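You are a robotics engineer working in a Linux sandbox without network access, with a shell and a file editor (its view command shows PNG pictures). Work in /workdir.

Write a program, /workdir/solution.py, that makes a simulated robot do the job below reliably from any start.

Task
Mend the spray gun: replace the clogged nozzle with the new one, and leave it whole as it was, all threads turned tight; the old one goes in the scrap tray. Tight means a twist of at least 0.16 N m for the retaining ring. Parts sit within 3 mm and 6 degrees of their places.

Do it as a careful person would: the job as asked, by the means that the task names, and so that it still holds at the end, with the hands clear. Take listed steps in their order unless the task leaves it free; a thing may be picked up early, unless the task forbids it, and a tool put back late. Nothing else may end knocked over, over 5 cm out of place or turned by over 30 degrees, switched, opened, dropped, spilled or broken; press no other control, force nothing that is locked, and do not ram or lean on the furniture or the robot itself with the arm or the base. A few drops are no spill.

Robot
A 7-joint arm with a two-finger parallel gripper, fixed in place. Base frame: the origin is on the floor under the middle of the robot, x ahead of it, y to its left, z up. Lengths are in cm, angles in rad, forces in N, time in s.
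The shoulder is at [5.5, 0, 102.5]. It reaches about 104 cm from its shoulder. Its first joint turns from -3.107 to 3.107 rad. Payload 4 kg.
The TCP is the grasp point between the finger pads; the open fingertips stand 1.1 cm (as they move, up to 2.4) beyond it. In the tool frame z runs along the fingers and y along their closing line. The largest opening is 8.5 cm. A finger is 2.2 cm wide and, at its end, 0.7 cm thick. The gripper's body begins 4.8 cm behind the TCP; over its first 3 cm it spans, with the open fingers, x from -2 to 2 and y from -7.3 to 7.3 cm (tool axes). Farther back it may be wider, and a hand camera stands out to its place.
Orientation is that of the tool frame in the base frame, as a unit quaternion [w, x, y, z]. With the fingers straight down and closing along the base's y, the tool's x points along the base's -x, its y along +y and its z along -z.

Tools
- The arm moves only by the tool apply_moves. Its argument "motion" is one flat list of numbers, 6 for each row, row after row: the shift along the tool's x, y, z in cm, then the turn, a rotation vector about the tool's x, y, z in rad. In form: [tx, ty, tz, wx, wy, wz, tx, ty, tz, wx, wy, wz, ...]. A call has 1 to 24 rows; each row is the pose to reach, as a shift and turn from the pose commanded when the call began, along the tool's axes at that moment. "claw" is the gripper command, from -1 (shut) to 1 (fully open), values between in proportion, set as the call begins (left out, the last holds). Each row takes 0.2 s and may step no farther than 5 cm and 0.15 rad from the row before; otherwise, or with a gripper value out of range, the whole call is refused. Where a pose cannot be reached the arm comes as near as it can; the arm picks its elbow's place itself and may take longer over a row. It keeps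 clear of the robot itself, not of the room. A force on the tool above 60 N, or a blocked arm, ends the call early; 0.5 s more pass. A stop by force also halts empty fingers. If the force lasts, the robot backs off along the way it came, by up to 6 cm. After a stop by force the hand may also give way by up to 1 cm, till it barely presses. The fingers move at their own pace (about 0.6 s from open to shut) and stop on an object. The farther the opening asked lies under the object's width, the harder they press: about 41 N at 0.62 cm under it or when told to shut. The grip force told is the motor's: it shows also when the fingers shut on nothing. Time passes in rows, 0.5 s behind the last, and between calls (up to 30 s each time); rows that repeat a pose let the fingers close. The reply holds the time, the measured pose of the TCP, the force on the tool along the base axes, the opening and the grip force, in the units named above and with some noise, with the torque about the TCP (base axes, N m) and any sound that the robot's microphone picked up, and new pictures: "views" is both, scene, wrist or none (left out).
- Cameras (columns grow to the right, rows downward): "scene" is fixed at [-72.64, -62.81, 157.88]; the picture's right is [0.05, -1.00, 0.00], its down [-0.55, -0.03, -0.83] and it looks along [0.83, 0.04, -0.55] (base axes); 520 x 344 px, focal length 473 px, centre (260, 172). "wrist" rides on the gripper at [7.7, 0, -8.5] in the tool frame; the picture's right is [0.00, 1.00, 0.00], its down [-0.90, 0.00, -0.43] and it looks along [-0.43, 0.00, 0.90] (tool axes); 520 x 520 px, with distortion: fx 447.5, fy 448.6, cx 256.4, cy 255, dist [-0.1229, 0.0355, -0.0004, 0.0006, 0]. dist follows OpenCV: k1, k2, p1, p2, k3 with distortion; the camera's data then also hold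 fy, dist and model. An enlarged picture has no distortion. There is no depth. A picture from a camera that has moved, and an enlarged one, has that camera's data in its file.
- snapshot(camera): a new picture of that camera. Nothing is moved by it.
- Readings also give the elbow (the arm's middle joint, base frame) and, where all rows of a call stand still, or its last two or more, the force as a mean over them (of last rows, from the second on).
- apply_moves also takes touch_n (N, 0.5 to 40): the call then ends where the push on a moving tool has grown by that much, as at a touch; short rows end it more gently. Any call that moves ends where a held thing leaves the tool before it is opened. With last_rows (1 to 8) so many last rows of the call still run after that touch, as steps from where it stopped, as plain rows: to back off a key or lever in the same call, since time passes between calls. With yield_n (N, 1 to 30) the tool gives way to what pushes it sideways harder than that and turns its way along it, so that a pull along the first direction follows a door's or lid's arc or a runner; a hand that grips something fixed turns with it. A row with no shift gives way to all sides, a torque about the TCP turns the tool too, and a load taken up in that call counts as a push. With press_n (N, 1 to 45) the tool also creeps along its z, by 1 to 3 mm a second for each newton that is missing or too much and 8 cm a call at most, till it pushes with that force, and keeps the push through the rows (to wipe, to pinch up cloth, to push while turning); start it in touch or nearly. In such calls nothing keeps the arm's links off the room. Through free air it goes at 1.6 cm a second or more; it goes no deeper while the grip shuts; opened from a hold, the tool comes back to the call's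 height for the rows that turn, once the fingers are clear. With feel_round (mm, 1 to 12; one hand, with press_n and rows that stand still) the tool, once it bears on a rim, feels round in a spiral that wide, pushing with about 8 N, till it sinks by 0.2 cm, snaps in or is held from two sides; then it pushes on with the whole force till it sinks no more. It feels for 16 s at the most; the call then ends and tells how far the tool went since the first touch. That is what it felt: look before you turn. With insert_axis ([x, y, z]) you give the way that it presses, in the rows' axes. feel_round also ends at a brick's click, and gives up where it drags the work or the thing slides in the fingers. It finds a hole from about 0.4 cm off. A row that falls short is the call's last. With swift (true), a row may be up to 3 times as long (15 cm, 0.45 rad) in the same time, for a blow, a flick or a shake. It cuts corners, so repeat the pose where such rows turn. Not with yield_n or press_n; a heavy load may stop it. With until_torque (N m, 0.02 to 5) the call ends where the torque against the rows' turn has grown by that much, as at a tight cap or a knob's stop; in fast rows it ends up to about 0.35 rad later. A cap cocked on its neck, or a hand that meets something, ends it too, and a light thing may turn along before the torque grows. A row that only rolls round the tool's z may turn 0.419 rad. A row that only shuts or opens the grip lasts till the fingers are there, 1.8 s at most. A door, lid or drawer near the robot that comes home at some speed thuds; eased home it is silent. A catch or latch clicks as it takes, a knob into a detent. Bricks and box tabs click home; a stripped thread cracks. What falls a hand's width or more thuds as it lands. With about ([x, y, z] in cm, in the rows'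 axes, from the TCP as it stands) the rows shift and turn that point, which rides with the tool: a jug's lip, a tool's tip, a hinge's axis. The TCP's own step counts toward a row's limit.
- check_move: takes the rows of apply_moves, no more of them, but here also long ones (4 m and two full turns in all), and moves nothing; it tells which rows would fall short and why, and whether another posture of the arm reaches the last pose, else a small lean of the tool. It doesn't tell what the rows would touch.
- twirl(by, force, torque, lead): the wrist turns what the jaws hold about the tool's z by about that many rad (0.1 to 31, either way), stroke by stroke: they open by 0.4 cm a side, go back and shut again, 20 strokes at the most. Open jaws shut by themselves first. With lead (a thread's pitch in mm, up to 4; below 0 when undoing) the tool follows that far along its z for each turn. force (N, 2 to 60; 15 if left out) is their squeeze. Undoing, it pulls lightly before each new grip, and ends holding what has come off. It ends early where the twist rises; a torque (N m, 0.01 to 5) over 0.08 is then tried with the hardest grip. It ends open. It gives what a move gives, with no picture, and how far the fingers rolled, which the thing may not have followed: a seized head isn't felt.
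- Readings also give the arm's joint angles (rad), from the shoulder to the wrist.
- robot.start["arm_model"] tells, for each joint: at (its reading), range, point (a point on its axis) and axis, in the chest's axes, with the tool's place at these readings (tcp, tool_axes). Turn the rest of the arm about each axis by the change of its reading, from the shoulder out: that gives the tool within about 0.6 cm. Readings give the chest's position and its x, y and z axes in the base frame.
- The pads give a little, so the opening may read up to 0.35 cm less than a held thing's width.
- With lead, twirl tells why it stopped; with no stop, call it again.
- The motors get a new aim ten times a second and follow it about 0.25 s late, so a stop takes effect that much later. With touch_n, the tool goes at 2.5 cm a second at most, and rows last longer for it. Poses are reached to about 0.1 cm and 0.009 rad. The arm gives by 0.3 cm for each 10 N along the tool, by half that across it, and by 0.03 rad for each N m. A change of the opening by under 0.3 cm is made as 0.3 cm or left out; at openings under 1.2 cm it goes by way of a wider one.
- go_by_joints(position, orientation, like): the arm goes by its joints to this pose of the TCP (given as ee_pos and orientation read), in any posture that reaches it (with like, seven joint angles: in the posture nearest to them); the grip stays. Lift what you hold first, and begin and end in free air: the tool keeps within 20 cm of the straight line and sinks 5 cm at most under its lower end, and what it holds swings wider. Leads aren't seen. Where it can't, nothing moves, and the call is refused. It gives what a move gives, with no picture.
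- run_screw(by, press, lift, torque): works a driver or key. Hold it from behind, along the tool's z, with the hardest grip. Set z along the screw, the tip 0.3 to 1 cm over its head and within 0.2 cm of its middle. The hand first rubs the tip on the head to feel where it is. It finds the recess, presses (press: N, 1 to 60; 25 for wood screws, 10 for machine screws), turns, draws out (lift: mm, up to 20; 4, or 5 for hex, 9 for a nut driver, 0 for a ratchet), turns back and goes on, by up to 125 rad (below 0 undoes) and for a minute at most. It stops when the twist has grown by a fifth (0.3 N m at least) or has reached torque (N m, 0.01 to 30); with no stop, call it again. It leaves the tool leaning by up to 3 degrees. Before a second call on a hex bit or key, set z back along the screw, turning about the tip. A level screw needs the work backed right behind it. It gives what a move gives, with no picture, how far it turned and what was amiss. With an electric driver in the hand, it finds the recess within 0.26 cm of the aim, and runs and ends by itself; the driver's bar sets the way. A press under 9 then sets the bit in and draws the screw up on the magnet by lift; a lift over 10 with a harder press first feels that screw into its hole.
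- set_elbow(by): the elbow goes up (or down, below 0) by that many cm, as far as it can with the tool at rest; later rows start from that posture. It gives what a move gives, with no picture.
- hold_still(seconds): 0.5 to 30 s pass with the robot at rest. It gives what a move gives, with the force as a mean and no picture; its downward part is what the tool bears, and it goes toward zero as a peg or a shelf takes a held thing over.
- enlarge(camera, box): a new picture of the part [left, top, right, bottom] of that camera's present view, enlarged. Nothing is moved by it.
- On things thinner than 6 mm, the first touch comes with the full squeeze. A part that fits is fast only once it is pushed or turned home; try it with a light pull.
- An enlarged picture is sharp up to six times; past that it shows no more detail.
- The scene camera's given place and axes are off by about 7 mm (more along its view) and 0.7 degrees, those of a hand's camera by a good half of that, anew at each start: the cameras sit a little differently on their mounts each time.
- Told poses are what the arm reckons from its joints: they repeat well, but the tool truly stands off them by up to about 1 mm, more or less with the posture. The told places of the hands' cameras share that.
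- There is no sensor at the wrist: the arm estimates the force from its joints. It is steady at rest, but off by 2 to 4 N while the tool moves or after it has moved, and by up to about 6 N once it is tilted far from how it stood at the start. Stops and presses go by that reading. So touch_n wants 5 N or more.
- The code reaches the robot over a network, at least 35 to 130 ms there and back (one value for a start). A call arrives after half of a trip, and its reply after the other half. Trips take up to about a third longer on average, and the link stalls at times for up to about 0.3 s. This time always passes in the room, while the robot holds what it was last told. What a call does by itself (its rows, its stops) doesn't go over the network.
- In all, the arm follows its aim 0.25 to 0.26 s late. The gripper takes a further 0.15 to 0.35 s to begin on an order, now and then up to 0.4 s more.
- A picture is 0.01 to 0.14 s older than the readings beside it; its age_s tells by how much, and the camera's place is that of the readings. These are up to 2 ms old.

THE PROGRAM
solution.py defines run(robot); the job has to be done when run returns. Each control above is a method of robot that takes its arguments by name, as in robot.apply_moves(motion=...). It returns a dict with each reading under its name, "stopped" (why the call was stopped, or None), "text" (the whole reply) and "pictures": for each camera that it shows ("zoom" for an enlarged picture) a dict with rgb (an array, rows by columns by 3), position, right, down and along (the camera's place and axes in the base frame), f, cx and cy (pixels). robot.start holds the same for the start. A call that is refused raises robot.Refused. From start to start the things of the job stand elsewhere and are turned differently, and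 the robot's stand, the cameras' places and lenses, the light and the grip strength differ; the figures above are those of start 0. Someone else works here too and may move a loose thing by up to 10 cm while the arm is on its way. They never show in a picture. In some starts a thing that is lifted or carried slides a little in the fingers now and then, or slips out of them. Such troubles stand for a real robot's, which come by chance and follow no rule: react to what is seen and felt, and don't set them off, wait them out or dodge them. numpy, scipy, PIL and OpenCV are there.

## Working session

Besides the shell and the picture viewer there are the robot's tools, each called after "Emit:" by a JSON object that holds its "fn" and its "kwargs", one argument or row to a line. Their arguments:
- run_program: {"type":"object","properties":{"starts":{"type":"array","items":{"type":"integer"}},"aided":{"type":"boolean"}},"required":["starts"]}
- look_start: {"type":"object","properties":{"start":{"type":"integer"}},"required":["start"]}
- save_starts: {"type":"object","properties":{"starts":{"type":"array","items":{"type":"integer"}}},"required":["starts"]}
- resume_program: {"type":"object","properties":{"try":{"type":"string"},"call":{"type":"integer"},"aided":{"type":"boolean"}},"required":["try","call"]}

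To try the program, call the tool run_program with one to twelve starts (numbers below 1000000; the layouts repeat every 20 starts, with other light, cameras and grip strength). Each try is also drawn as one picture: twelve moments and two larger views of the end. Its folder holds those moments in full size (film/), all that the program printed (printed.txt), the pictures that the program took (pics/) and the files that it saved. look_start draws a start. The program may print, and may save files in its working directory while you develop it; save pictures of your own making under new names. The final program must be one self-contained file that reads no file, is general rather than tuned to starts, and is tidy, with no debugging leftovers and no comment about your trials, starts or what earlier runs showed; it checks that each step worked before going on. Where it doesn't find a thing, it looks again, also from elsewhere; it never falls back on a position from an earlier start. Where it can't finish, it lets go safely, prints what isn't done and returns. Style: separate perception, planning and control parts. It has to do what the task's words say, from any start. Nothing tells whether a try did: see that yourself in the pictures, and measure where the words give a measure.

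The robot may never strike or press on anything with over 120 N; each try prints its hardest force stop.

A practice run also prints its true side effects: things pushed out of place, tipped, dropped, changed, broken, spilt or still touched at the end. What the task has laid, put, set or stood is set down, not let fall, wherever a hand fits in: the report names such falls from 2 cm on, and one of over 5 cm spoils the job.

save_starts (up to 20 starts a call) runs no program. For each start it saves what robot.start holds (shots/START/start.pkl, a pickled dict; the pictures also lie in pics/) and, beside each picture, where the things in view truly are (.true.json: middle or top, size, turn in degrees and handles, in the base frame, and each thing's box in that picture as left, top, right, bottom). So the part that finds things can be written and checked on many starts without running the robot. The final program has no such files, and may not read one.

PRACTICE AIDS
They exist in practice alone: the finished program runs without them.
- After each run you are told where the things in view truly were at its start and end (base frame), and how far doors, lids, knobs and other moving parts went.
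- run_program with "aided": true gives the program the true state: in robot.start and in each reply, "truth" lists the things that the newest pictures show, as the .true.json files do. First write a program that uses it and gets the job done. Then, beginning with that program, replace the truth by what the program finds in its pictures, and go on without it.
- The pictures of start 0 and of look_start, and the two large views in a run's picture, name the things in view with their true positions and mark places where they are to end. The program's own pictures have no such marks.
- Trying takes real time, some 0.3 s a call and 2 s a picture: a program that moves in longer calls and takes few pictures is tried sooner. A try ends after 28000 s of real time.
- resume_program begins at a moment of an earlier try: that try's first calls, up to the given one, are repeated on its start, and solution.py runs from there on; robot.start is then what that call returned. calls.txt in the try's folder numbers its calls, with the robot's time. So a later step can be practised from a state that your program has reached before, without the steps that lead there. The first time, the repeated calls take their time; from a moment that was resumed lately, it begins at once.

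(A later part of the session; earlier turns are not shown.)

```bash
cd /workdir && cat src/j_job.py; cat w/tail.py
```

```text
# ======================================================================================
# The job
# ======================================================================================

class Job:
    TRIES = 5            # for each part on each of its ways
    ROLL = -0.8          # of the hand, when it works at the gun
    STROKE = np.pi       # of the hand on the ring
    TIGHT = 0.35         # N m; the ring needs 0.16, and the reading is rough

    def __init__(self, robot):
        self.reach = Reach(robot.start)
        self.planner = Planner(self.reach)
        self.arm = Arm(robot, self.reach)
        self.eyes = Eyes(robot, self.arm)
        self.ring, self.cap, self.old, self.new = self.parts = gun_parts()
        self.gun = self.chart = None
        self.fixtures = np.zeros((0, 3))
        self.load = self.held = None    # the part in the fingers, and its pose in the tool's frame

    # ---- getting about ---------------------------------------------------------------

    @property
    def mat(self):
        return self.gun.p[2] - NECK_HEIGHT

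    def on_gun(self, part):
        return np.linalg.norm((part.middle - self.gun.p)[:2]) < 1.0

    def on_bench(self):
        """The parts that are known to be on the bench."""
        return [part for part in self.parts if part.found and not self.on_gun(part)]

    def obstacles(self, wanted=None):
        """Points on all that is in the hand's way; if the wanted part is on the gun, the gun's head is not."""
        if wanted and self.on_gun(wanted):
            parts, fixed = self.on_bench(), [self.fixtures]
        else:
            parts = [part for part in self.parts if part.found and part is not wanted]
            fixed = [self.fixtures, post(self.gun.p - 1.2 * UP, NECK.radius, 1.2)]
        return np.concatenate(fixed + [part.pose.apply(part.hull) for part in parts])

    def check(self, arrived=True):
        """Raises if the load is gone or the last move was stopped."""
        if self.load and not self.arm.grips(self.load.width):
            raise Trouble(f"the {self.load.name} slipped out of the fingers")
        if not arrived:
            raise Trouble(f"the arm was stopped: {self.arm.reading['stopped'] or 'it fell short'}")

    def travel(self, goal, opening=None):
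        """Goes over the obstacles to the goal; an empty hand takes that opening once it is up."""
        arm = self.arm
        arm.raise_elbow()
        opening = arm.opening if self.load or opening is None else opening
        boxes = np.concatenate([hand_boxes(arm.opening, self.load, self.held), hand_boxes(opening)])
        route = self.planner.route(arm.aim, goal, boxes, self.obstacles(), self.mat + 32)
        if route is None:
            raise Trouble("there is no clear way for the hand")
        for before, waypoint in zip([arm.aim] + route, route):
            if not waypoint.near(before, 0.01, 0.001):
                self.check(arm.move(waypoint))
            if abs(opening - arm.opening) > 0.3:
                arm.open_to(opening)
        arm.settle(0.2)
        self.check()

    def rise(self, by=HOVER):
        self.check(self.arm.move(self.arm.aim.shifted(by * UP), 1.5))

    def overlook(self, station):
        """Brings the camera over the mat, that far along the bench from the gun; tells whether it can."""
        point = at_height(self.gun.p, self.mat) + station * level(self.gun.yaw)
        pose = self.planner.overlook(point, self.gun.yaw + np.pi / 2)
        if pose is not None:
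            self.travel(pose, Arm.WIDEST)
        return pose is not None

    # ---- finding things --------------------------------------------------------------

    def find_gun(self):
        """Finds the gun from afar, then from above."""
        start = self.arm.pose
        for swing in (0.0, 0.5, -0.5, 1.0, -1.0):
            if swing:
                self.arm.move(start.turned(swing * UP, self.reach.shoulder))
            self.gun = self.eyes.gun_in_sight("scene") or self.eyes.gun_in_sight("wrist")
            if self.gun:
                break
        else:
            raise Trouble("the spray gun is nowhere to be seen")
        for station in (0, 10, -10):
            gun = self.overlook(station) and self.eyes.gun_in_sight("wrist")
            if gun:
                self.gun = gun
                return self.measure_gun()
        raise Trouble("the spray gun is not where it seemed to be")

    def measure_gun(self):
        """Measures the gun's head, and the wrist camera's seat, from close by."""
        sightings = []
        for pose in self.planner.round_head(self.gun):
            self.travel(pose)
            sighting = self.eyes.sight_head(self.gun)
            if sighting:
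                sightings.append(sighting)
        if len(sightings) < 3:
            raise Trouble("the gun's head could not be measured")
        self.gun = self.eyes.calibrate(sightings)
        for part, drop in ((self.ring, RING_DROP), (self.cap, 0.0), (self.old, NOZZLE_DROP)):
            part.lies_at(self.gun.shifted(-drop * UP))
        self.chart_bench([])

    def chart_bench(self, views):
        """Notes the obstacles: the gun's body, and what else the views show apart from the loose parts."""
        foot = at_height(self.gun.p, self.mat)
        self.fixtures = np.concatenate([post(foot, 4.4, NECK_HEIGHT - 2.5), post(foot, 2.6, NECK_HEIGHT - 1.2)])
        if views:
            across = level(self.gun.yaw + np.pi / 2)
            self.chart = Chart(views, foot, across * np.sign(across @ (self.reach.shoulder - foot)))
            points = self.chart.obstacles
            for part in self.on_bench():
                points = points[np.linalg.norm((points - part.middle)[:, :2], axis=1) > part.shape.radius + 1.2]
            points[np.linalg.norm((points - foot)[:, :2], axis=1) < PLATE_REACH, 2] = self.mat + PLATE_HEIGHT
            self.fixtures = np.concatenate([self.fixtures, points])

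    def survey(self, wanted=None):
        """Charts the bench afresh and looks for the wanted part; looks farther afield if it or the tray is missing."""
        views = []
        for stations in ((14, 0, -14), (-26, -7, 7, 26)):
            for station in stations:
                if self.overlook(station):
                    views.append(self.eyes.look())
                    if wanted and not wanted.found:
                        wanted.lies_at(self.spot(wanted, views[-1]))
            self.chart_bench(views)
            if self.chart and self.chart.tray.any() and (wanted is None or wanted.found):
                return
        raise Trouble(f"the {wanted.name if wanted and not wanted.found else 'scrap tray'} is nowhere to be seen")

    def spot(self, part, view):
        """The part's pose, if a close look bears out one of the places that the view suggests; else None."""
        points = part_guesses(view, part, self.mat)
        if part.pose is not None:
            points = sorted((point for point in points if np.linalg.norm((point - part.middle)[:2]) < 20),
                            key=lambda point: np.linalg.norm(point - part.middle))
        places = [upright(at_height(point, self.mat), part.pose.yaw if part.pose else 0.0) for point in points[:4]]
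        if part.pose is not None and view.shows(view.pixels(part.middle), 30):
            places.append(part.pose)
        return next(filter(None, (self.eyes.locate(part, place, 1.5) for place in places)), None)

    # ---- taking parts ----------------------------------------------------------------

    def take(self, part, goals):
        """Gets the part upright into the fingers; a part that lies is stood up on the mat first."""
        for _ in range(12):
            if self.load is None:
                if not part.found:
                    self.survey(part)
                self.pick(part, goals)
            elif self.held.axis[2] > -0.85:
                self.park()
            else:
                return
        raise Trouble(f"the {part.name} could not be taken")

    def pick(self, part, goals):
        """Grips and lifts the part if a last look from just above shows it where it was; else notes where it is."""
        grip = self.planner.grip(part, self.obstacles(wanted=part), self.gun_heading(self.ROLL), goals)
        if grip is None:
            for other in self.on_bench():
                if other.width > part.width and np.linalg.norm(other.middle - part.middle) < 6.5:
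                    return self.carry(other, self.park)
            part.lies_at(None)
            raise Trouble(f"the {part.name} is out of reach")
        self.travel(grip.shifted(HOVER * UP), part.width + PLAY)
        expected, threaded = part.pose, part is self.ring and self.on_gun(part)
        if part.upset or not threaded:
            part.lies_at(self.eyes.locate(part, expected, 1.5))
        shift = part.pose.p - expected.p
        if not part.found or np.linalg.norm(shift) > 0.6 or np.linalg.norm(part.pose.axis - expected.axis) > 0.12:
            return
        if threaded:
            self.unscrew_ring()
        else:
            self.arm.move(grip.shifted(shift + HOVER * UP))
            self.arm.settle(0.1)
            if not self.arm.feel_to(grip.shifted(shift)):
                self.rise(0.3)
            if abs(self.arm.pose.p[2] - grip.p[2] - shift[2]) > 0.4 or not self.arm.close_on(part.width):
                part.lies_at(None)
                raise Trouble(f"the fingers missed the {part.name}")
        self.load, self.held, part.found = part, squared_up(part, self.arm.pose.inverse() @ part.pose), False
        self.check(self.arm.feel_to(self.arm.aim.shifted(HOVER * UP), force=20))

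    def gun_heading(self, roll):
        return self.reach.bearing(self.gun.p) + roll

    # ---- leaving parts ---------------------------------------------------------------

    def hold_over(self, target):
        """Brings the load over the target pose, seeing how it sits in the fingers; returns the tool's pose there."""
        for _ in range(3):
            self.travel((target @ self.held.inverse()).shifted(HOVER * UP))
            before, seen = self.held, self.eyes.in_hand(self.load, self.held)
            self.held = seen or before
            if seen and seen.near(before, 0.3, 0.1):
                break
        tool = target @ self.held.inverse()
        self.check(self.arm.move(tool.shifted(HOVER * UP)))
        return tool

    def lower(self, tool, entry):
        """Lowers the load till it bears on something; returns how far above the tool's pose that is.

        At the height entry it is lined up closely.
        """
        arm = self.arm
        if arm.feel_to(tool.shifted(entry * UP)):
            arm.settle(0.06)
            if arm.feel_to(tool.shifted(0.4 * UP), step=0.2):
                arm.feel_to(tool.shifted(-0.6 * UP), step=0.1)
        self.check()
        return arm.pose.p[2] - tool.p[2]

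    def release(self):
        part, self.load = self.load, None
        pose = self.arm.pose @ self.held
        part.lies_at(pose if pose.lying else upright(pose.p, pose.yaw))
        part.upset = pose.lying
        self.arm.open_to(part.width + PLAY)
        self.rise()

    def set_down(self, spots, ground):
        """Puts the load on one of the spots, after seeing that the ground there is still of that kind."""
        part = self.load
        target = self.planner.setting_down(part, self.held, spots[:150], self.obstacles(), self.reach.roll(self.arm.pose))
        if target is None:
            raise Trouble(f"there is no room for the {part.name}")
        tool = self.hold_over(target)
        spot = at_height(target.apply(part.shape.middle), spots[0][2])
        boxes = np.concatenate([Hand(part.width).fingers, hand_boxes(part.width, part, self.held)[-1:]])
        if not self.eyes.ground_is(ground, spot, part.shape.radius + 1.2, boxes) or abs(self.lower(tool, 1.0)) > 0.55:
            raise Trouble(f"the place for the {part.name} is not as it was")
        self.release()
        part.pose = part.pose.shifted((target.p[2] - part.pose.p[2]) * UP)

    def park(self):
        self.set_down(parking_spots(self.chart, self.load, self.on_bench(), self.gun), bare_mat)

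    def scrap(self):
        self.set_down(tray_spots(self.chart, self.gun), tray_red)

    def seat(self, options):
        """Lowers the load onto the gun, in the best of these poses; where it catches, tries close by."""
        part = self.load
        target = self.planner.placing(part, self.held, options, np.zeros((0, 3)), self.ROLL)
        if target is None:
            raise Trouble(f"the {part.name} cannot be held over the gun")
        for shifts in np.split(np.array(search_pattern(24)), 4):
            tool = self.hold_over(target)
            height = self.lower(tool, part.entry)
            for shift in shifts:
                if height > 0.3:
                    self.rise(0.3)
                    height = self.lower(tool.shifted(shift), height + 0.4)
            if height <= 0.3:
                return target
            self.rise(HOVER - height)
        raise Trouble(f"the {part.name} does not go home")

    def fit(self, options):
        """Puts the nozzle or the cap on the gun, lets go, and sees that it sits right."""
        part, target = self.load, self.seat(options)
        self.release()
        part.lies_at(self.eyes.locate(part, target, 0.6))
        if not part.found or not part.pose.near(target, 0.22, 0.05):
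            raise Trouble(f"the {part.name} does not sit right")

    # ---- the ring's thread -----------------------------------------------------------

    def grip_ring(self, roll, squeeze):
        """Opens the fingers, turns the hand to this roll and grips the ring on the gun."""
        self.arm.open_to(self.ring.width + PLAY)
        grip = grip_on(self.ring, self.ring.pose, self.gun_heading(roll))
        if self.arm.aim.p[2] > grip.p[2] + 1.0:
            self.travel(grip.shifted(HOVER * UP))
            self.check(self.arm.feel_to(grip))
        else:
            self.check(self.arm.move(grip))
        self.arm.settle(0.1)
        if not self.arm.close_on(self.ring.width, squeeze):
            self.ring.upset = True
            raise Trouble("the fingers missed the retaining ring")

    def turn_ring(self, angle, **options):
        """Turns the gripped ring anticlockwise along its thread; tells whether it went all the way."""
        before = heading_of(self.arm.pose)
        through = self.arm.roll(angle, THREAD_LEAD * angle / (2 * np.pi), **options)
        turned = angle / 2 + wrap(heading_of(self.arm.pose) - before - angle / 2)
        height = max(self.ring.pose.p[2] + THREAD_LEAD * turned / (2 * np.pi), self.gun.p[2] - RING_DROP)
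        self.ring.pose = upright(at_height(self.gun.p, height))
        return through

    def unscrew_ring(self):
        """Undoes the ring stroke by stroke, till a light pull lifts it; ends gripping it."""
        for _ in range(14):
            self.grip_ring(-self.STROKE / 2, 0.7)
            self.check(self.turn_ring(self.STROKE))
            if self.pull_ring():
                return
        raise Trouble("the retaining ring does not come off")

    def pull_ring(self):
        """Pulls lightly at the gripped ring; tells whether it comes along."""
        before = self.arm.pose.p[2]
        for least in (0.12, 0.4):
            self.arm.move(self.arm.aim.shifted(0.35 * UP))
            risen = self.arm.pose.p[2] - before
            if risen < least:
                return False
        self.ring.pose = self.ring.pose.shifted(risen * UP)
        return True

    def screw_ring(self):
        """Puts the held ring over the cap, runs it down its thread till the twist rises, and tightens it."""
        self.seat(standing_on(self.cap.pose.p - RING_START * UP))
        self.load, self.ring.upset = None, False
        self.ring.lies_at(upright(self.gun.p - RING_START * UP))
        for _ in range(20):
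            self.grip_ring(self.STROKE / 2, 0.4)
            if not self.turn_ring(-self.STROKE, swing=0.15, until_torque=0.2) and self.tighten_ring():
                if self.ring.pose.p[2] > self.gun.p[2] - RING_DROP + 0.1:
                    raise Trouble("the retaining ring jams on its way down")
                return self.rise()
        raise Trouble("the retaining ring does not come tight")

    def tighten_ring(self):
        """Turns the ring on in small steps, and lets go; tells whether it was tight by then.

        The twist's reading drifts as the arm moves, so what counts is how far it falls as the fingers open.
        """
        self.arm.open_to(self.ring.width + 0.6)
        slack = self.arm.twist
        self.arm.close_on(self.ring.width)
        for _ in range(16):
            if self.arm.twist - slack < self.TIGHT + 0.1:
                self.turn_ring(-0.03)
        loaded = self.arm.twist
        self.arm.open_to(self.ring.width + PLAY)
        return loaded - self.arm.twist > self.TIGHT

    # ---- mishaps ---------------------------------------------------------------------

    def back_off(self):
        """Gets the hand clear after a mishap, and notes where a load that is gone will have come down."""
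        part = self.load
        if part and not self.arm.grips(part.width):
            last = self.arm.pose @ self.held
            self.load, part.upset = None, True
            part.found = np.linalg.norm((last.p - self.gun.p)[:2]) < 6.0
            part.pose = upright(self.gun.p - part.drop * UP if part.found else at_height(last.p, self.mat), last.yaw)
        if self.load is None and self.arm.closed:
            self.arm.open_to(self.arm.opening + PLAY + 0.7)
        self.arm.feel_to(self.arm.aim.shifted(HOVER * UP), force=20)

    def let_go(self):
        """Gives up: sets down what is still held, and takes the hand away."""
        with contextlib.suppress(Trouble):
            self.back_off()
            if self.load:
                self.park()
        if self.load:
            self.arm.feel_to(self.arm.aim.shifted((self.mat - self.arm.aim.p[2]) * UP))
            self.arm.open_to(self.load.width + PLAY)
        self.arm.feel_to(self.arm.aim.shifted(2 * HOVER * UP), force=20)

    # ---- the steps -------------------------------------------------------------------

    def carry(self, part, deliver, goals=()):
        """Takes the part, so that it can be brought to one of the goals, and delivers it; starts over on a mishap."""
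        for attempt in range(self.TRIES):
            try:
                if attempt:
                    self.back_off()
                    self.survey(None if self.load else part)
                self.take(part, goals)
                return deliver()
            except Trouble as trouble:
                print(f"Mishap: {trouble}.")
        raise Trouble(f"the {part.name} could not be brought to its place")

    def scrap_old_nozzle(self):
        goals = [pose for spot in tray_spots(self.chart, self.gun)[:1] for _, pose in standing_on(spot)[::3]]
        self.carry(self.old, self.scrap, goals)

    def fit_new_nozzle(self):
        self.carry(self.new, lambda: self.fit(standing_on(self.gun.p - NOZZLE_DROP * UP)))

    def close_gun(self):
        """Puts the cap on as it stood and the ring over it; does so again if the head then looks wrong."""
        cap_poses = [(0.0, self.gun), (3.0, upright(self.gun.p, self.gun.yaw + np.pi))]
        for attempt in range(3):
            if attempt:
                self.carry(self.ring, self.park)
            self.carry(self.cap, lambda: self.fit(cap_poses), [self.gun])
            self.carry(self.ring, self.screw_ring)
            if self.head_is_right():
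                return self.rise(8)
        raise Trouble("the gun's head does not sit right")

    def head_is_right(self):
        for pose in self.planner.round_head(self.gun)[::-1]:
            self.travel(pose)
            sighting = self.eyes.sight_head(self.gun)
            if sighting:
                off = self.gun.inverse() @ sighting[1]
                if np.linalg.norm(off.p[:2]) < 0.25 and abs(off.yaw) < 0.08:
                    return True
        return False

    def steps(self):
        return [("find the gun", self.find_gun),
                ("find the new nozzle and the scrap tray", lambda: self.survey(self.new)),
                ("take the retaining ring off", lambda: self.carry(self.ring, self.park)),
                ("take the air cap off", lambda: self.carry(self.cap, self.park)),
                ("put the clogged nozzle in the scrap tray", self.scrap_old_nozzle),
                ("fit the new nozzle", self.fit_new_nozzle),
                ("put the air cap back and tighten the ring", self.close_gun)]


def run(robot):
    job = Job(robot)
    steps = job.steps()
    try:
        while steps:
            steps[0][1]()
            steps.pop(0)
        print("Done: the gun has its new nozzle and is tight; the clogged nozzle is in the scrap tray.")
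    except (Trouble, robot.Refused) as trouble:
        print(f"Stopped: {trouble}. Not done: {'; '.join(name for name, _ in steps)}.")
        with contextlib.suppress(robot.Refused):
            job.let_go()


# ---- development logging (not in the final program)
import pickle as _pk, traceback as _tb, sys as _sys
_LOG=[]; _TXT=open('trace.txt','w')
def _say(*a): print(*a,file=_TXT,flush=True)
class _Logged:
    def __init__(s, robot):
        s._r = robot; s.start = robot.start; s.Refused = robot.Refused; _LOG.append(('start', {}, robot.start)); s.n=0
    def __getattr__(s, name):
        f = getattr(s._r, name)
        def g(**kw):
            r = f(**kw); s.n+=1
            fr=_sys._getframe(1); st=[]
            while fr is not None:
                if isinstance(fr.f_locals.get('self'),(Job,Eyes)) and not fr.f_code.co_name.startswith(('<','_')): st.append(fr.f_code.co_name)
                fr=fr.f_back
            tag='/'.join(st[::-1])
            _LOG.append((name, dict(kw, tag=tag), r))
            _say(s.n, f"t={r.get('time','')}", tag, name, len(kw.get('motion',[]))//6 or '', {k:(round(v,2) if isinstance(v,float) else v) for k,v in kw.items() if k!='motion'} or '', r.get('ee_pos'), r.get('ft_force'), r.get('moment',[0,0,0])[2], r.get('grip_width'), r.get('finger_force'), r['stopped'] or '',
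                 [(k,r[k]) for k in r if k not in ('stopped', 'text', 'time', 'ee_pos', 'orientation', 'ft_force', 'mean force', 'moment', 'grip_width', 'finger_force', 'joint angles', 'elbow', 'chest position', 'chest axes','truth','pictures',"joints allow a turn about the tool's z of")] or '')
            for t in r.get('truth',[]) if r.get('pictures') else []:
                if t['name'] in ('retaining ring','air cap','clogged nozzle','new nozzle') and 'centre' in t: _say('        truth',t['name'],t['centre'],t['yaw'],t['tilt'])
            return r
        return g
def _fmt(p): return f"p={np.round(p.p,2).tolist()} axis={np.round(p.axis,3).tolist()} yaw={np.degrees(p.yaw):.1f}"
_bf=best_fit
def best_fit(view, shape, *a, **k):
    q,p=_bf(view,shape,*a,**k)
    _say('     FIT',[n for n,v in globals().items() if v is shape][:1],round(q,2),_fmt(p))
    _LOG.append(('fit',dict(tag='fit',camera=(view.camera.p,view.camera.R),shape=[n for n,v in globals().items() if v is shape][:1],q=q,pose=(p.p,p.R)),{}))
    return q,p
_ih=Eyes.in_hand
def _in_hand(self,part,held):
    h=_ih(self,part,held)
    if h is not None:
        c=held.inverse()@h; _say('     HELD',part.name,_fmt(h),'change',np.round(h.p-held.p,2).tolist(),round(np.degrees(c.tilt),1),round(np.degrees(c.yaw),1))
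    return h
Eyes.in_hand=_in_hand
_cal=Eyes.calibrate
def _calibrate(self,s):
    g=_cal(self,s); _say('     GUN',_fmt(g),'mount',np.round(self.mount.p,2)); return g
Eyes.calibrate=_calibrate
_lo=Job.lower
def _lower(self,*a,**k):
    h=_lo(self,*a,**k); _say('     LOWER',self.load.name,round(h,2)); return h
Job.lower=_lower
_run=run
def run(robot):
    try: _run(_Logged(robot))
    except Exception: print(_tb.format_exc()[-700:])
    finally: _pk.dump(_LOG,open('log.pkl','wb'))
_tr=Job.tighten_ring
def _tighten(self):
    ok=_tr(self); T=[l[2]['moment'][2] for l in _LOG[-2:]]; _say('     TIGHT',ok,round(T[0]-T[1],2),round(self.gun.p[2]-self.ring.pose.p[2],2)); return ok
Job.tighten_ring=_tighten
_gi=Eyes.ground_is
def _ground(self,*a):
    ok=_gi(self,*a); _say('     GROUND',ok); return ok
Eyes.ground_is=_ground
```

Emit:
{"fn": "run_program", "kwargs": {
  "starts": [120,121,122,123,124,125,126,127,128,129],
  "aided": true
}}

```text
start 120: the program ran to its end; ended at 706 s after 385 calls; force stops 0; side effects: none; picture: runs/028_start120/film.png
truly, at the start (base frame, cm): new nozzle middle [39.1, -49.7, 75.7], turned 118.0 degrees; air cap middle [30.4, -61.5, 84.4], turned -135.0 degrees; retaining ring middle [30.4, -61.5, 82.5], turned -135.0 degrees; scrap tray top [17.7, -74.2, 74.4], turned -135.0 degrees
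truly, at the end (base frame, cm): new nozzle middle [30.4, -61.5, 83.2], turned -103.0 degrees; air cap middle [30.4, -61.6, 84.4], turned -134.0 degrees; retaining ring middle [30.4, -61.5, 82.5], turned -174.0 degrees; clogged nozzle middle [19.5, -72.6, 76.1], turned -140.0 degrees; scrap tray top [17.7, -74.3, 74.4], turned -135.0 degrees; leaflet middle [37.4, -80.5, 87.3], turned -135.0 degrees; scrap tray middle [17.7, -74.3, 75.5], turned -135.0 degrees; masking cap middle [50.8, -31.2, 76.6], turned -135.0 degrees; medium masking plug middle [57.9, -36.9, 76.1], turned -135.0 degrees; masking cap middle [55.9, -31.1, 76.6], turned -135.0 degrees
Mishap: the place for the retaining ring is not as it was.
Mishap: the new nozzle slipped out of the fingers.
Mishap: the new nozzle is out of reach.
Done: the gun has its new nozzle and is tight; the clogged nozzle is in the scrap tray.

start 121: the program ran to its end; ended at 554 s after 302 calls; force stops 0; side effects: none; picture: runs/028_start121/film.png
truly, at the start (base frame, cm): new nozzle middle [18.3, -46.1, 75.7], turned -67.0 degrees; air cap middle [23.3, -54.5, 84.4], turned -135.0 degrees; retaining ring middle [23.3, -54.5, 82.5], turned -135.0 degrees; scrap tray top [10.6, -67.2, 74.4], turned -135.0 degrees
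truly, at the end (base frame, cm): new nozzle middle [23.3, -54.5, 83.2], turned -97.0 degrees; air cap middle [23.3, -54.4, 84.4], turned -134.0 degrees; retaining ring middle [23.3, -54.5, 82.5], turned 83.0 degrees; clogged nozzle middle [12.4, -65.5, 76.1], turned -150.0 degrees; scrap tray top [10.6, -67.2, 74.4], turned -135.0 degrees; leaflet middle [28.8, -73.6, 87.3], turned -138.0 degrees; scrap tray middle [10.6, -67.2, 75.5], turned -135.0 degrees; masking cap middle [43.8, -24.1, 76.6], turned -135.0 degrees; medium masking plug middle [50.8, -29.8, 76.1], turned -135.0 degrees; masking cap middle [48.8, -24.1, 76.6], turned -135.0 degrees
Done: the gun has its new nozzle and is tight; the clogged nozzle is in the scrap tray.

start 122: the program ran to its end; ended at 484 s after 256 calls; force stops 0; side effects: none; picture: runs/028_start122/film.png
truly, at the start (base frame, cm): new nozzle middle [34.4, -54.5, 75.7], turned -167.0 degrees; air cap middle [23.3, -54.4, 84.4], turned -135.0 degrees; retaining ring middle [23.3, -54.4, 82.5], turned -135.0 degrees; scrap tray top [10.6, -67.2, 74.4], turned -135.0 degrees; masking cap middle [43.8, -24.1, 76.6], turned -135.0 degrees; masking cap middle [48.8, -24.0, 76.6], turned -135.0 degrees; masking cap middle [48.9, -19.0, 76.6], turned -135.0 degrees; medium masking plug middle [50.8, -29.8, 76.1], turned -135.0 degrees
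truly, at the end (base frame, cm): new nozzle middle [23.3, -54.5, 83.2], turned -146.0 degrees; air cap middle [23.3, -54.5, 84.4], turned -135.0 degrees; retaining ring middle [23.3, -54.4, 82.5], turned -107.0 degrees; clogged nozzle middle [12.3, -65.5, 76.1], turned -152.0 degrees; scrap tray top [10.6, -67.2, 74.4], turned -135.0 degrees; leaflet middle [37.2, -72.4, 87.3], turned -137.0 degrees; scrap tray middle [10.6, -67.2, 75.5], turned -135.0 degrees; masking cap middle [43.8, -24.1, 76.6], turned -135.0 degrees; medium masking plug middle [50.8, -29.8, 76.1], turned -135.0 degrees; masking cap middle [48.8, -24.0, 76.6], turned -135.0 degrees
Done: the gun has its new nozzle and is tight; the clogged nozzle is in the scrap tray.

start 123: the program ran to its end; ended at 556 s after 353 calls; force stops 0; side effects: none; picture: runs/028_start123/film.png
truly, at the start (base frame, cm): new nozzle middle [26.1, -33.0, 75.7], turned 165.0 degrees; air cap middle [30.4, -40.3, 84.4], turned -135.0 degrees; retaining ring middle [30.4, -40.3, 82.5], turned -135.0 degrees; scrap tray top [17.7, -53.0, 74.4], turned -135.0 degrees; scrap tray middle [17.7, -53.0, 75.5], turned -135.0 degrees
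truly, at the end (base frame, cm): new nozzle middle [30.4, -40.3, 83.2], turned 124.0 degrees; air cap middle [30.4, -40.3, 84.4], turned -134.0 degrees; retaining ring middle [30.4, -40.3, 82.5], turned -163.0 degrees; clogged nozzle middle [19.5, -51.3, 76.1], turned -151.0 degrees; scrap tray top [17.7, -53.0, 74.4], turned -135.0 degrees; leaflet middle [39.3, -61.9, 87.3], turned -129.0 degrees; scrap tray middle [17.7, -53.0, 75.5], turned -135.0 degrees; masking cap middle [50.8, -10.0, 76.6], turned -135.0 degrees; medium masking plug middle [57.9, -15.6, 76.1], turned -135.0 degrees
Done: the gun has its new nozzle and is tight; the clogged nozzle is in the scrap tray.

start 124: the program ran to its end; ended at 687 s after 352 calls; force stops 0; side effects: none; picture: runs/028_start124/film.png
truly, at the start (base frame, cm): new nozzle middle [30.5, -51.9, 75.7], turned -157.0 degrees; air cap middle [19.8, -50.9, 84.4], turned -135.0 degrees; retaining ring middle [19.8, -50.9, 82.5], turned -135.0 degrees; scrap tray top [7.1, -63.6, 74.4], turned -135.0 degrees; scrap tray middle [7.1, -63.6, 75.5], turned -135.0 degrees
truly, at the end (base frame, cm): new nozzle middle [19.8, -51.0, 83.2], turned -106.0 degrees; air cap middle [19.8, -51.0, 84.4], turned 45.0 degrees; retaining ring middle [19.8, -50.9, 82.5], turned -103.0 degrees; clogged nozzle middle [8.7, -62.0, 76.1], turned -149.0 degrees; scrap tray top [7.1, -63.6, 74.4], turned -135.0 degrees; leaflet middle [36.4, -68.1, 87.3], turned -135.0 degrees; scrap tray middle [7.1, -63.6, 75.5], turned -135.0 degrees; masking cap middle [40.2, -20.6, 76.6], turned -135.0 degrees; medium masking plug middle [47.3, -26.2, 76.1], turned -135.0 degrees; masking cap middle [45.3, -20.5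, 76.6], turned -135.0 degrees
Mishap: the air cap slipped out of the fingers.
Mishap: the fingers missed the air cap.
Mishap: the fingers missed the air cap.
Done: the gun has its new nozzle and is tight; the clogged nozzle is in the scrap tray.

start 125: the program ran to its end; ended at 451 s after 225 calls; force stops 0; side effects: none; picture: runs/028_start125/film.png
truly, at the start (base frame, cm): new nozzle middle [40.7, -35.0, 75.7], turned -88.0 degrees; air cap middle [33.9, -50.9, 84.4], turned -135.0 degrees; retaining ring middle [33.9, -50.9, 82.5], turned -135.0 degrees; scrap tray top [21.2, -63.6, 74.4], turned -135.0 degrees
truly, at the end (base frame, cm): new nozzle middle [33.9, -50.9, 83.2], turned -88.0 degrees; air cap middle [33.9, -50.9, 84.4], turned -135.0 degrees; retaining ring middle [33.9, -50.9, 82.5], turned 85.0 degrees; clogged nozzle middle [22.9, -63.1, 76.1], turned -100.0 degrees; scrap tray top [21.2, -63.7, 74.4], turned -135.0 degrees; leaflet middle [51.9, -59.8, 87.3], turned -136.0 degrees; scrap tray middle [21.2, -63.7, 75.5], turned -135.0 degrees; masking cap middle [54.4, -20.6, 76.6], turned -135.0 degrees; medium masking plug middle [61.4, -26.2, 76.1], turned -135.0 degrees; masking cap middle [59.4, -20.5, 76.6], turned -135.0 degrees
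Done: the gun has its new nozzle and is tight; the clogged nozzle is in the scrap tray.

start 126: the program ran to its end; ended at 568 s after 320 calls; force stops 0; side effects: none; picture: runs/028_start126/film.png
truly, at the start (base frame, cm): new nozzle middle [18.4, -51.0, 75.7], turned 53.0 degrees; air cap middle [33.9, -50.9, 84.4], turned -135.0 degrees; retaining ring middle [33.9, -50.9, 82.5], turned -135.0 degrees; scrap tray top [21.2, -63.6, 74.4], turned -135.0 degrees
truly, at the end (base frame, cm): new nozzle middle [33.9, -50.9, 83.2], turned 53.0 degrees; air cap middle [33.9, -50.9, 84.4], turned -135.0 degrees; retaining ring middle [33.9, -50.9, 82.5], turned -14.0 degrees; clogged nozzle middle [22.9, -61.9, 76.1], turned -166.0 degrees; scrap tray top [21.2, -63.6, 74.4], turned -135.0 degrees; leaflet middle [49.4, -61.3, 87.3], turned -139.0 degrees; scrap tray middle [21.2, -63.6, 75.5], turned -135.0 degrees; masking cap middle [54.4, -20.6, 76.6], turned -135.0 degrees; medium masking plug middle [61.4, -26.2, 76.1], turned -135.0 degrees; masking cap middle [59.4, -20.5, 76.6], turned -135.0 degrees
Mishap: the retaining ring slipped out of the fingers.
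Mishap: the clogged nozzle slipped out of the fingers.
Done: the gun has its new nozzle and is tight; the clogged nozzle is in the scrap tray.

start 127: the program ran to its end; ended at 509 s after 298 calls; force stops 0; side effects: none; picture: runs/028_start127/film.png
truly, at the start (base frame, cm): new nozzle middle [53.7, -32.6, 75.7], turned -114.0 degrees; air cap middle [33.9, -43.8, 84.4], turned -135.0 degrees; retaining ring middle [33.9, -43.8, 82.5], turned -135.0 degrees; scrap tray top [21.2, -56.6, 74.4], turned -135.0 degrees; scrap tray middle [21.2, -56.6, 75.5], turned -135.0 degrees
truly, at the end (base frame, cm): new nozzle middle [34.0, -43.8, 83.2], turned -74.0 degrees; air cap middle [33.9, -43.8, 84.4], turned -135.0 degrees; retaining ring middle [33.9, -43.8, 82.5], turned 87.0 degrees; clogged nozzle middle [23.0, -54.9, 76.1], turned 177.0 degrees; scrap tray top [21.2, -56.6, 74.4], turned -135.0 degrees; leaflet middle [56.7, -52.8, 87.3], turned -136.0 degrees; scrap tray middle [21.2, -56.6, 75.5], turned -135.0 degrees; masking cap middle [54.4, -13.5, 76.6], turned -135.0 degrees; medium masking plug middle [61.4, -19.2, 76.1], turned -135.0 degrees; masking cap middle [59.4, -13.4, 76.6], turned -135.0 degrees
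Done: the gun has its new nozzle and is tight; the clogged nozzle is in the scrap tray.

start 128: the program ran to its end; ended at 487 s after 290 calls; force stops 0; side effects: none; picture: runs/028_start128/film.png
truly, at the start (base frame, cm): new nozzle middle [16.8, -49.4, 75.7], turned -32.0 degrees; air cap middle [26.9, -50.9, 84.4], turned -135.0 degrees; retaining ring middle [26.9, -50.9, 82.5], turned -135.0 degrees; scrap tray top [14.1, -63.6, 74.4], turned -135.0 degrees; masking cap middle [47.3, -20.6, 76.6], turned -135.0 degrees; medium masking plug middle [54.4, -26.2, 76.1], turned -135.0 degrees; masking cap middle [52.3, -20.5, 76.6], turned -135.0 degrees; medium masking plug middle [58.0, -22.6, 76.1], turned -135.0 degrees; masking cap middle [52.4, -15.5, 76.6], turned -135.0 degrees; large masking plug middle [59.7, -27.9, 76.1], turned -135.0 degrees
truly, at the end (base frame, cm): new nozzle middle [26.9, -50.9, 83.2], turned 18.0 degrees; air cap middle [26.9, -50.9, 84.4], turned -135.0 degrees; retaining ring middle [26.9, -50.9, 82.5], turned 86.0 degrees; clogged nozzle middle [15.8, -61.9, 76.1], turned -157.0 degrees; scrap tray top [14.1, -63.7, 74.4], turned -135.0 degrees; leaflet middle [32.2, -72.7, 87.3], turned -138.0 degrees; scrap tray middle [14.1, -63.7, 75.5], turned -135.0 degrees; masking cap middle [47.3, -20.6, 76.6], turned -135.0 degrees; medium masking plug middle [54.4, -26.2, 76.1], turned -135.0 degrees; masking cap middle [52.3, -20.5, 76.6], turned -135.0 degrees
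Done: the gun has its new nozzle and is tight; the clogged nozzle is in the scrap tray.

start 129: the program ran to its end; ended at 538 s after 342 calls; force stops 0; side effects: none; picture: runs/028_start129/film.png
truly, at the start (base frame, cm): new nozzle middle [20.5, -43.2, 75.7], turned 173.0 degrees; air cap middle [26.9, -50.9, 84.4], turned -135.0 degrees; retaining ring middle [26.9, -50.9, 82.5], turned -135.0 degrees; scrap tray top [14.1, -63.6, 74.4], turned -135.0 degrees; scrap tray middle [14.1, -63.6, 75.5], turned -135.0 degrees
truly, at the end (base frame, cm): new nozzle middle [26.9, -50.9, 83.2], turned 142.0 degrees; air cap middle [26.9, -50.9, 84.4], turned -135.0 degrees; retaining ring middle [26.9, -50.9, 82.5], turned -12.0 degrees; clogged nozzle middle [15.9, -61.9, 76.1], turned -159.0 degrees; scrap tray top [14.1, -63.7, 74.4], turned -135.0 degrees; leaflet middle [41.5, -69.6, 87.3], turned -135.0 degrees; scrap tray middle [14.1, -63.7, 75.5], turned -135.0 degrees
Done: the gun has its new nozzle and is tight; the clogged nozzle is in the scrap tray.
```

```bash
cd /workdir && cat w/tr.py | head -30; grep -n "FIT \['CAP'\]\|HELD air\|truth air cap" runs/028_start124/trace.txt | awk '!s[$0]++' | head -90 | cut -c1-170
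```

```text
"""tr.py run first last [name]: short trace"""
import sys,re
run,a,b=sys.argv[1],int(sys.argv[2]),int(sys.argv[3]); name=sys.argv[4] if len(sys.argv)>4 else 'new nozzle'
n=0
for l in open(f'/workdir/runs/{run}/trace.txt'):
    w=l.split()
    if w and w[0].isdigit():
        n=int(w[0])
        if a<=n<=b and 'settle' not in l:
            if 'enlarge' in l or 'snapshot' in l: print(n,w[2].split('/',1)[-1][-30:])
            else:
                rest=l[l.index('apply_moves')+12:].rstrip()
                if 'travel' in w[2] and 'stopped' not in l: continue
                print(n,'/'.join(w[2].split('/')[-2:]),rest[:170])
    elif a<=n<=b and (w[0]!='truth' or name in l): print('  ',' '.join(w)[:130])
3:        truth air cap [19.8, -50.9, 84.4] -135.0 0
7:        truth air cap [19.8, -50.9, 84.4] -135.0 0
14:        truth air cap [19.8, -50.9, 84.4] -135.0 0
19:        truth air cap [19.8, -50.9, 84.4] -135.0 0
26:        truth air cap [19.8, -50.9, 84.4] -135.0 0
33:        truth air cap [19.8, -50.9, 84.4] -135.0 0
40:        truth air cap [19.8, -50.9, 84.4] -135.0 0
48:        truth air cap [19.8, -50.9, 84.4] -135.0 0
55:        truth air cap [19.8, -50.9, 84.4] -135.0 0
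62:        truth air cap [19.8, -50.9, 84.4] -135.0 0
71:        truth air cap [19.8, -50.9, 84.4] -135.0 0
76:        truth air cap [19.8, -50.9, 84.4] -135.0 0
83:        truth air cap [19.8, -50.9, 84.4] -135.0 0
89:        truth air cap [19.8, -50.9, 84.4] -135.0 0
147:        truth air cap [19.8, -50.9, 84.4] -135.0 0
155:        truth air cap [19.8, -50.9, 84.4] -135.0 0
170:        truth air cap [19.8, -50.9, 84.4] -135.0 0
173:     FIT ['CAP'] 0.89 p=[19.81, -50.95, 82.55] axis=[-0.001, 0.004, 1.0] yaw=45.1
185:        truth air cap [25.8, -45.6, 75.4] 82.0 101
190:        truth air cap [25.8, -45.6, 75.4] 82.0 101
193:     FIT ['CAP'] 0.18 p=[26.31, -44.92, 73.95] axis=[0.003, 0.003, 1.0] yaw=15.2
194:     FIT ['CAP'] 0.63 p=[27.59, -45.89, 75.67] axis=[-0.966, 0.168, -0.194] yaw=81.0
195:     FIT ['CAP'] 0.7 p=[27.59, -45.87, 75.71] axis=[-0.966, 0.172, -0.194] yaw=81.6
199:        truth air cap [25.8, -45.6, 75.4] 82.0 101
205:        truth air cap [25.8, -45.6, 75.4] 82.0 101
214:        truth air cap [25.8, -45.6, 75.4] 82.0 101
217:     FIT ['CAP'] 0.8 p=[27.49, -45.94, 75.75] axis=[-0.969, 0.168, -0.182] yaw=80.1
218:     FIT ['CAP'] 0.78 p=[27.48, -45.94, 75.79] axis=[-0.969, 0.168, -0.184] yaw=80.2
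231:        truth air cap [25.8, -45.6, 75.4] 82.0 101
236:        truth air cap [25.8, -45.6, 75.4] 82.0 101
239:     FIT ['CAP'] 0.19 p=[26.3, -44.8, 73.95] axis=[0.007, -0.0, 1.0] yaw=14.2
240:     FIT ['CAP'] 0.67 p=[27.6, -45.81, 75.67] axis=[-0.968, 0.159, -0.194] yaw=81.4
241:     FIT ['CAP'] 0.72 p=[27.6, -45.8, 75.68] axis=[-0.967, 0.163, -0.194] yaw=81.7
245:        truth air cap [25.8, -45.6, 75.4] 82.0 101
251:        truth air cap [25.8, -45.6, 75.4] 82.0 101
259:        truth air cap [25.8, -45.6, 75.4] 82.0 101
262:     FIT ['CAP'] 0.77 p=[27.58, -45.87, 75.74] axis=[-0.969, 0.161, -0.188] yaw=80.4
263:     FIT ['CAP'] 0.81 p=[27.59, -45.88, 75.76] axis=[-0.969, 0.167, -0.185] yaw=81.6
274:        truth air cap [25.7, -45.7, 75.4] 83.0 101
279:        truth air cap [25.7, -45.7, 75.4] 83.0 101
282:     FIT ['CAP'] 0.19 p=[26.28, -44.86, 73.95] axis=[0.006, 0.004, 1.0] yaw=12.4
283:     FIT ['CAP'] 0.62 p=[27.56, -45.91, 75.66] axis=[-0.967, 0.166, -0.194] yaw=91.7
284:     FIT ['CAP'] 0.73 p=[27.57, -45.89, 75.72] axis=[-0.966, 0.172, -0.194] yaw=82.6
288:        truth air cap [25.7, -45.7, 75.4] 83.0 101
294:        truth air cap [25.7, -45.7, 75.4] 83.0 101
302:        truth air cap [25.7, -45.7, 75.4] 83.0 101
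305:     FIT ['CAP'] 0.62 p=[27.49, -45.99, 75.72] axis=[-0.969, 0.168, -0.183] yaw=87.2
306:     FIT ['CAP'] 0.77 p=[27.48, -46.0, 75.75] axis=[-0.968, 0.167, -0.185] yaw=81.4
316:        truth air cap [4.3, -50.1, 80.2] 78.0 80
319:     FIT ['CAP'] 0.64 p=[6.11, -50.43, 79.88] axis=[-0.971, 0.161, 0.175] yaw=75.0
320:     HELD air cap p=[-2.04, 0.05, 0.59] axis=[0.944, -0.009, 0.33] yaw=79.1 change [-0.61, -0.17, -0.08] 9.9 -0.1
324:        truth air cap [3.8, -49.9, 80.2] 79.0 89
327:     FIT ['CAP'] 0.64 p=[5.65, -50.21, 80.19] axis=[-0.984, 0.18, 0.005] yaw=79.5
328:     HELD air cap p=[-2.06, 0.07, 0.54] axis=[0.944, -0.018, 0.33] yaw=78.6 change [-0.03, 0.03, -0.05] 0.5 -0.3
332:        truth air cap [3.8, -50.0, 80.1] 78.0 90
348:        truth air cap [3.5, -50.1, 75.4] 84.0 100
350:     FIT ['CAP'] 0.67 p=[5.26, -50.39, 75.68] axis=[-0.973, 0.146, -0.177] yaw=81.8
351:     FIT ['CAP'] 0.66 p=[5.26, -50.4, 75.67] axis=[-0.974, 0.143, -0.177] yaw=80.2
356:        truth air cap [3.5, -50.1, 75.4] 84.0 100
358:     FIT ['CAP'] 0.66 p=[5.27, -50.39, 75.67] axis=[-0.974, 0.14, -0.177] yaw=81.1
359:     FIT ['CAP'] 0.72 p=[5.26, -50.38, 75.72] axis=[-0.973, 0.148, -0.178] yaw=84.3
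368:        truth air cap [23.9, -38.8, 80.4] 101.0 1
370:     FIT ['CAP'] 0.71 p=[24.02, -38.84, 78.55] axis=[-0.005, -0.005, 1.0] yaw=119.6
371:     HELD air cap p=[1.28, 0.07, 3.1] axis=[-0.65, 0.007, -0.76] yaw=-93.1 change [0.07, 0.03, -0.07] 0.4 -0.2
375:        truth air cap [23.8, -38.8, 80.3] 102.0 1
389:        truth air cap [23.8, -38.9, 75.8] 102.0 0
391:     FIT ['CAP'] 0.87 p=[23.78, -38.93, 73.96] axis=[-0.001, 0.003, 1.0] yaw=102.2
400:        truth air cap [23.9, -38.8, 80.3] 100.0 1
402:     FIT ['CAP'] 0.86 p=[23.9, -38.83, 78.44] axis=[-0.01, 0.008, 1.0] yaw=100.1
403:     HELD air cap p=[-0.04, -0.04, 3.25] axis=[-0.002, 0.01, -1.0] yaw=107.5 change [-0.06, 0.04, 0.02] 0.6 -0.1
407:        truth air cap [23.8, -38.9, 80.3] 100.0 0
423:        truth air cap [23.9, -39.0, 75.8] 100.0 0
435:        truth air cap [23.9, -39.0, 75.8] 100.0 0
443:        truth air cap [23.9, -39.0, 75.8] 100.0 0
458:        truth air cap [23.9, -39.0, 75.8] 100.0 0
470:        truth air cap [23.9, -39.0, 75.8] 100.0 0
486:        truth air cap [23.9, -39.0, 75.8] 100.0 0
495:        truth air cap [23.9, -39.0, 75.8] 100.0 0
498:     FIT ['CAP'] 0.85 p=[23.85, -39.03, 73.97] axis=[-0.001, 0.003, 1.0] yaw=100.7
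507:        truth air cap [19.8, -51.0, 88.8] 45.0 0
510:     FIT ['CAP'] 0.83 p=[19.86, -50.99, 86.96] axis=[0.014, -0.003, 1.0] yaw=45.6
511:     HELD air cap p=[-0.14, 0.04, 3.14] axis=[-0.01, 0.001, -1.0] yaw=108.4 change [-0.09, -0.01, 0.03] 0.6 0.4
521:        truth air cap [19.8, -51.0, 84.4] 45.0 0
524:     FIT ['CAP'] 0.87 p=[19.77, -51.01, 82.55] axis=[0.005, 0.005, 1.0] yaw=45.6
530:        truth air cap [19.8, -51.0, 84.4] 45.0 0
543:        truth air cap [19.8, -51.0, 84.4] 45.0 0
624:        truth air cap [19.8, -51.0, 84.4] 45.0 0
```

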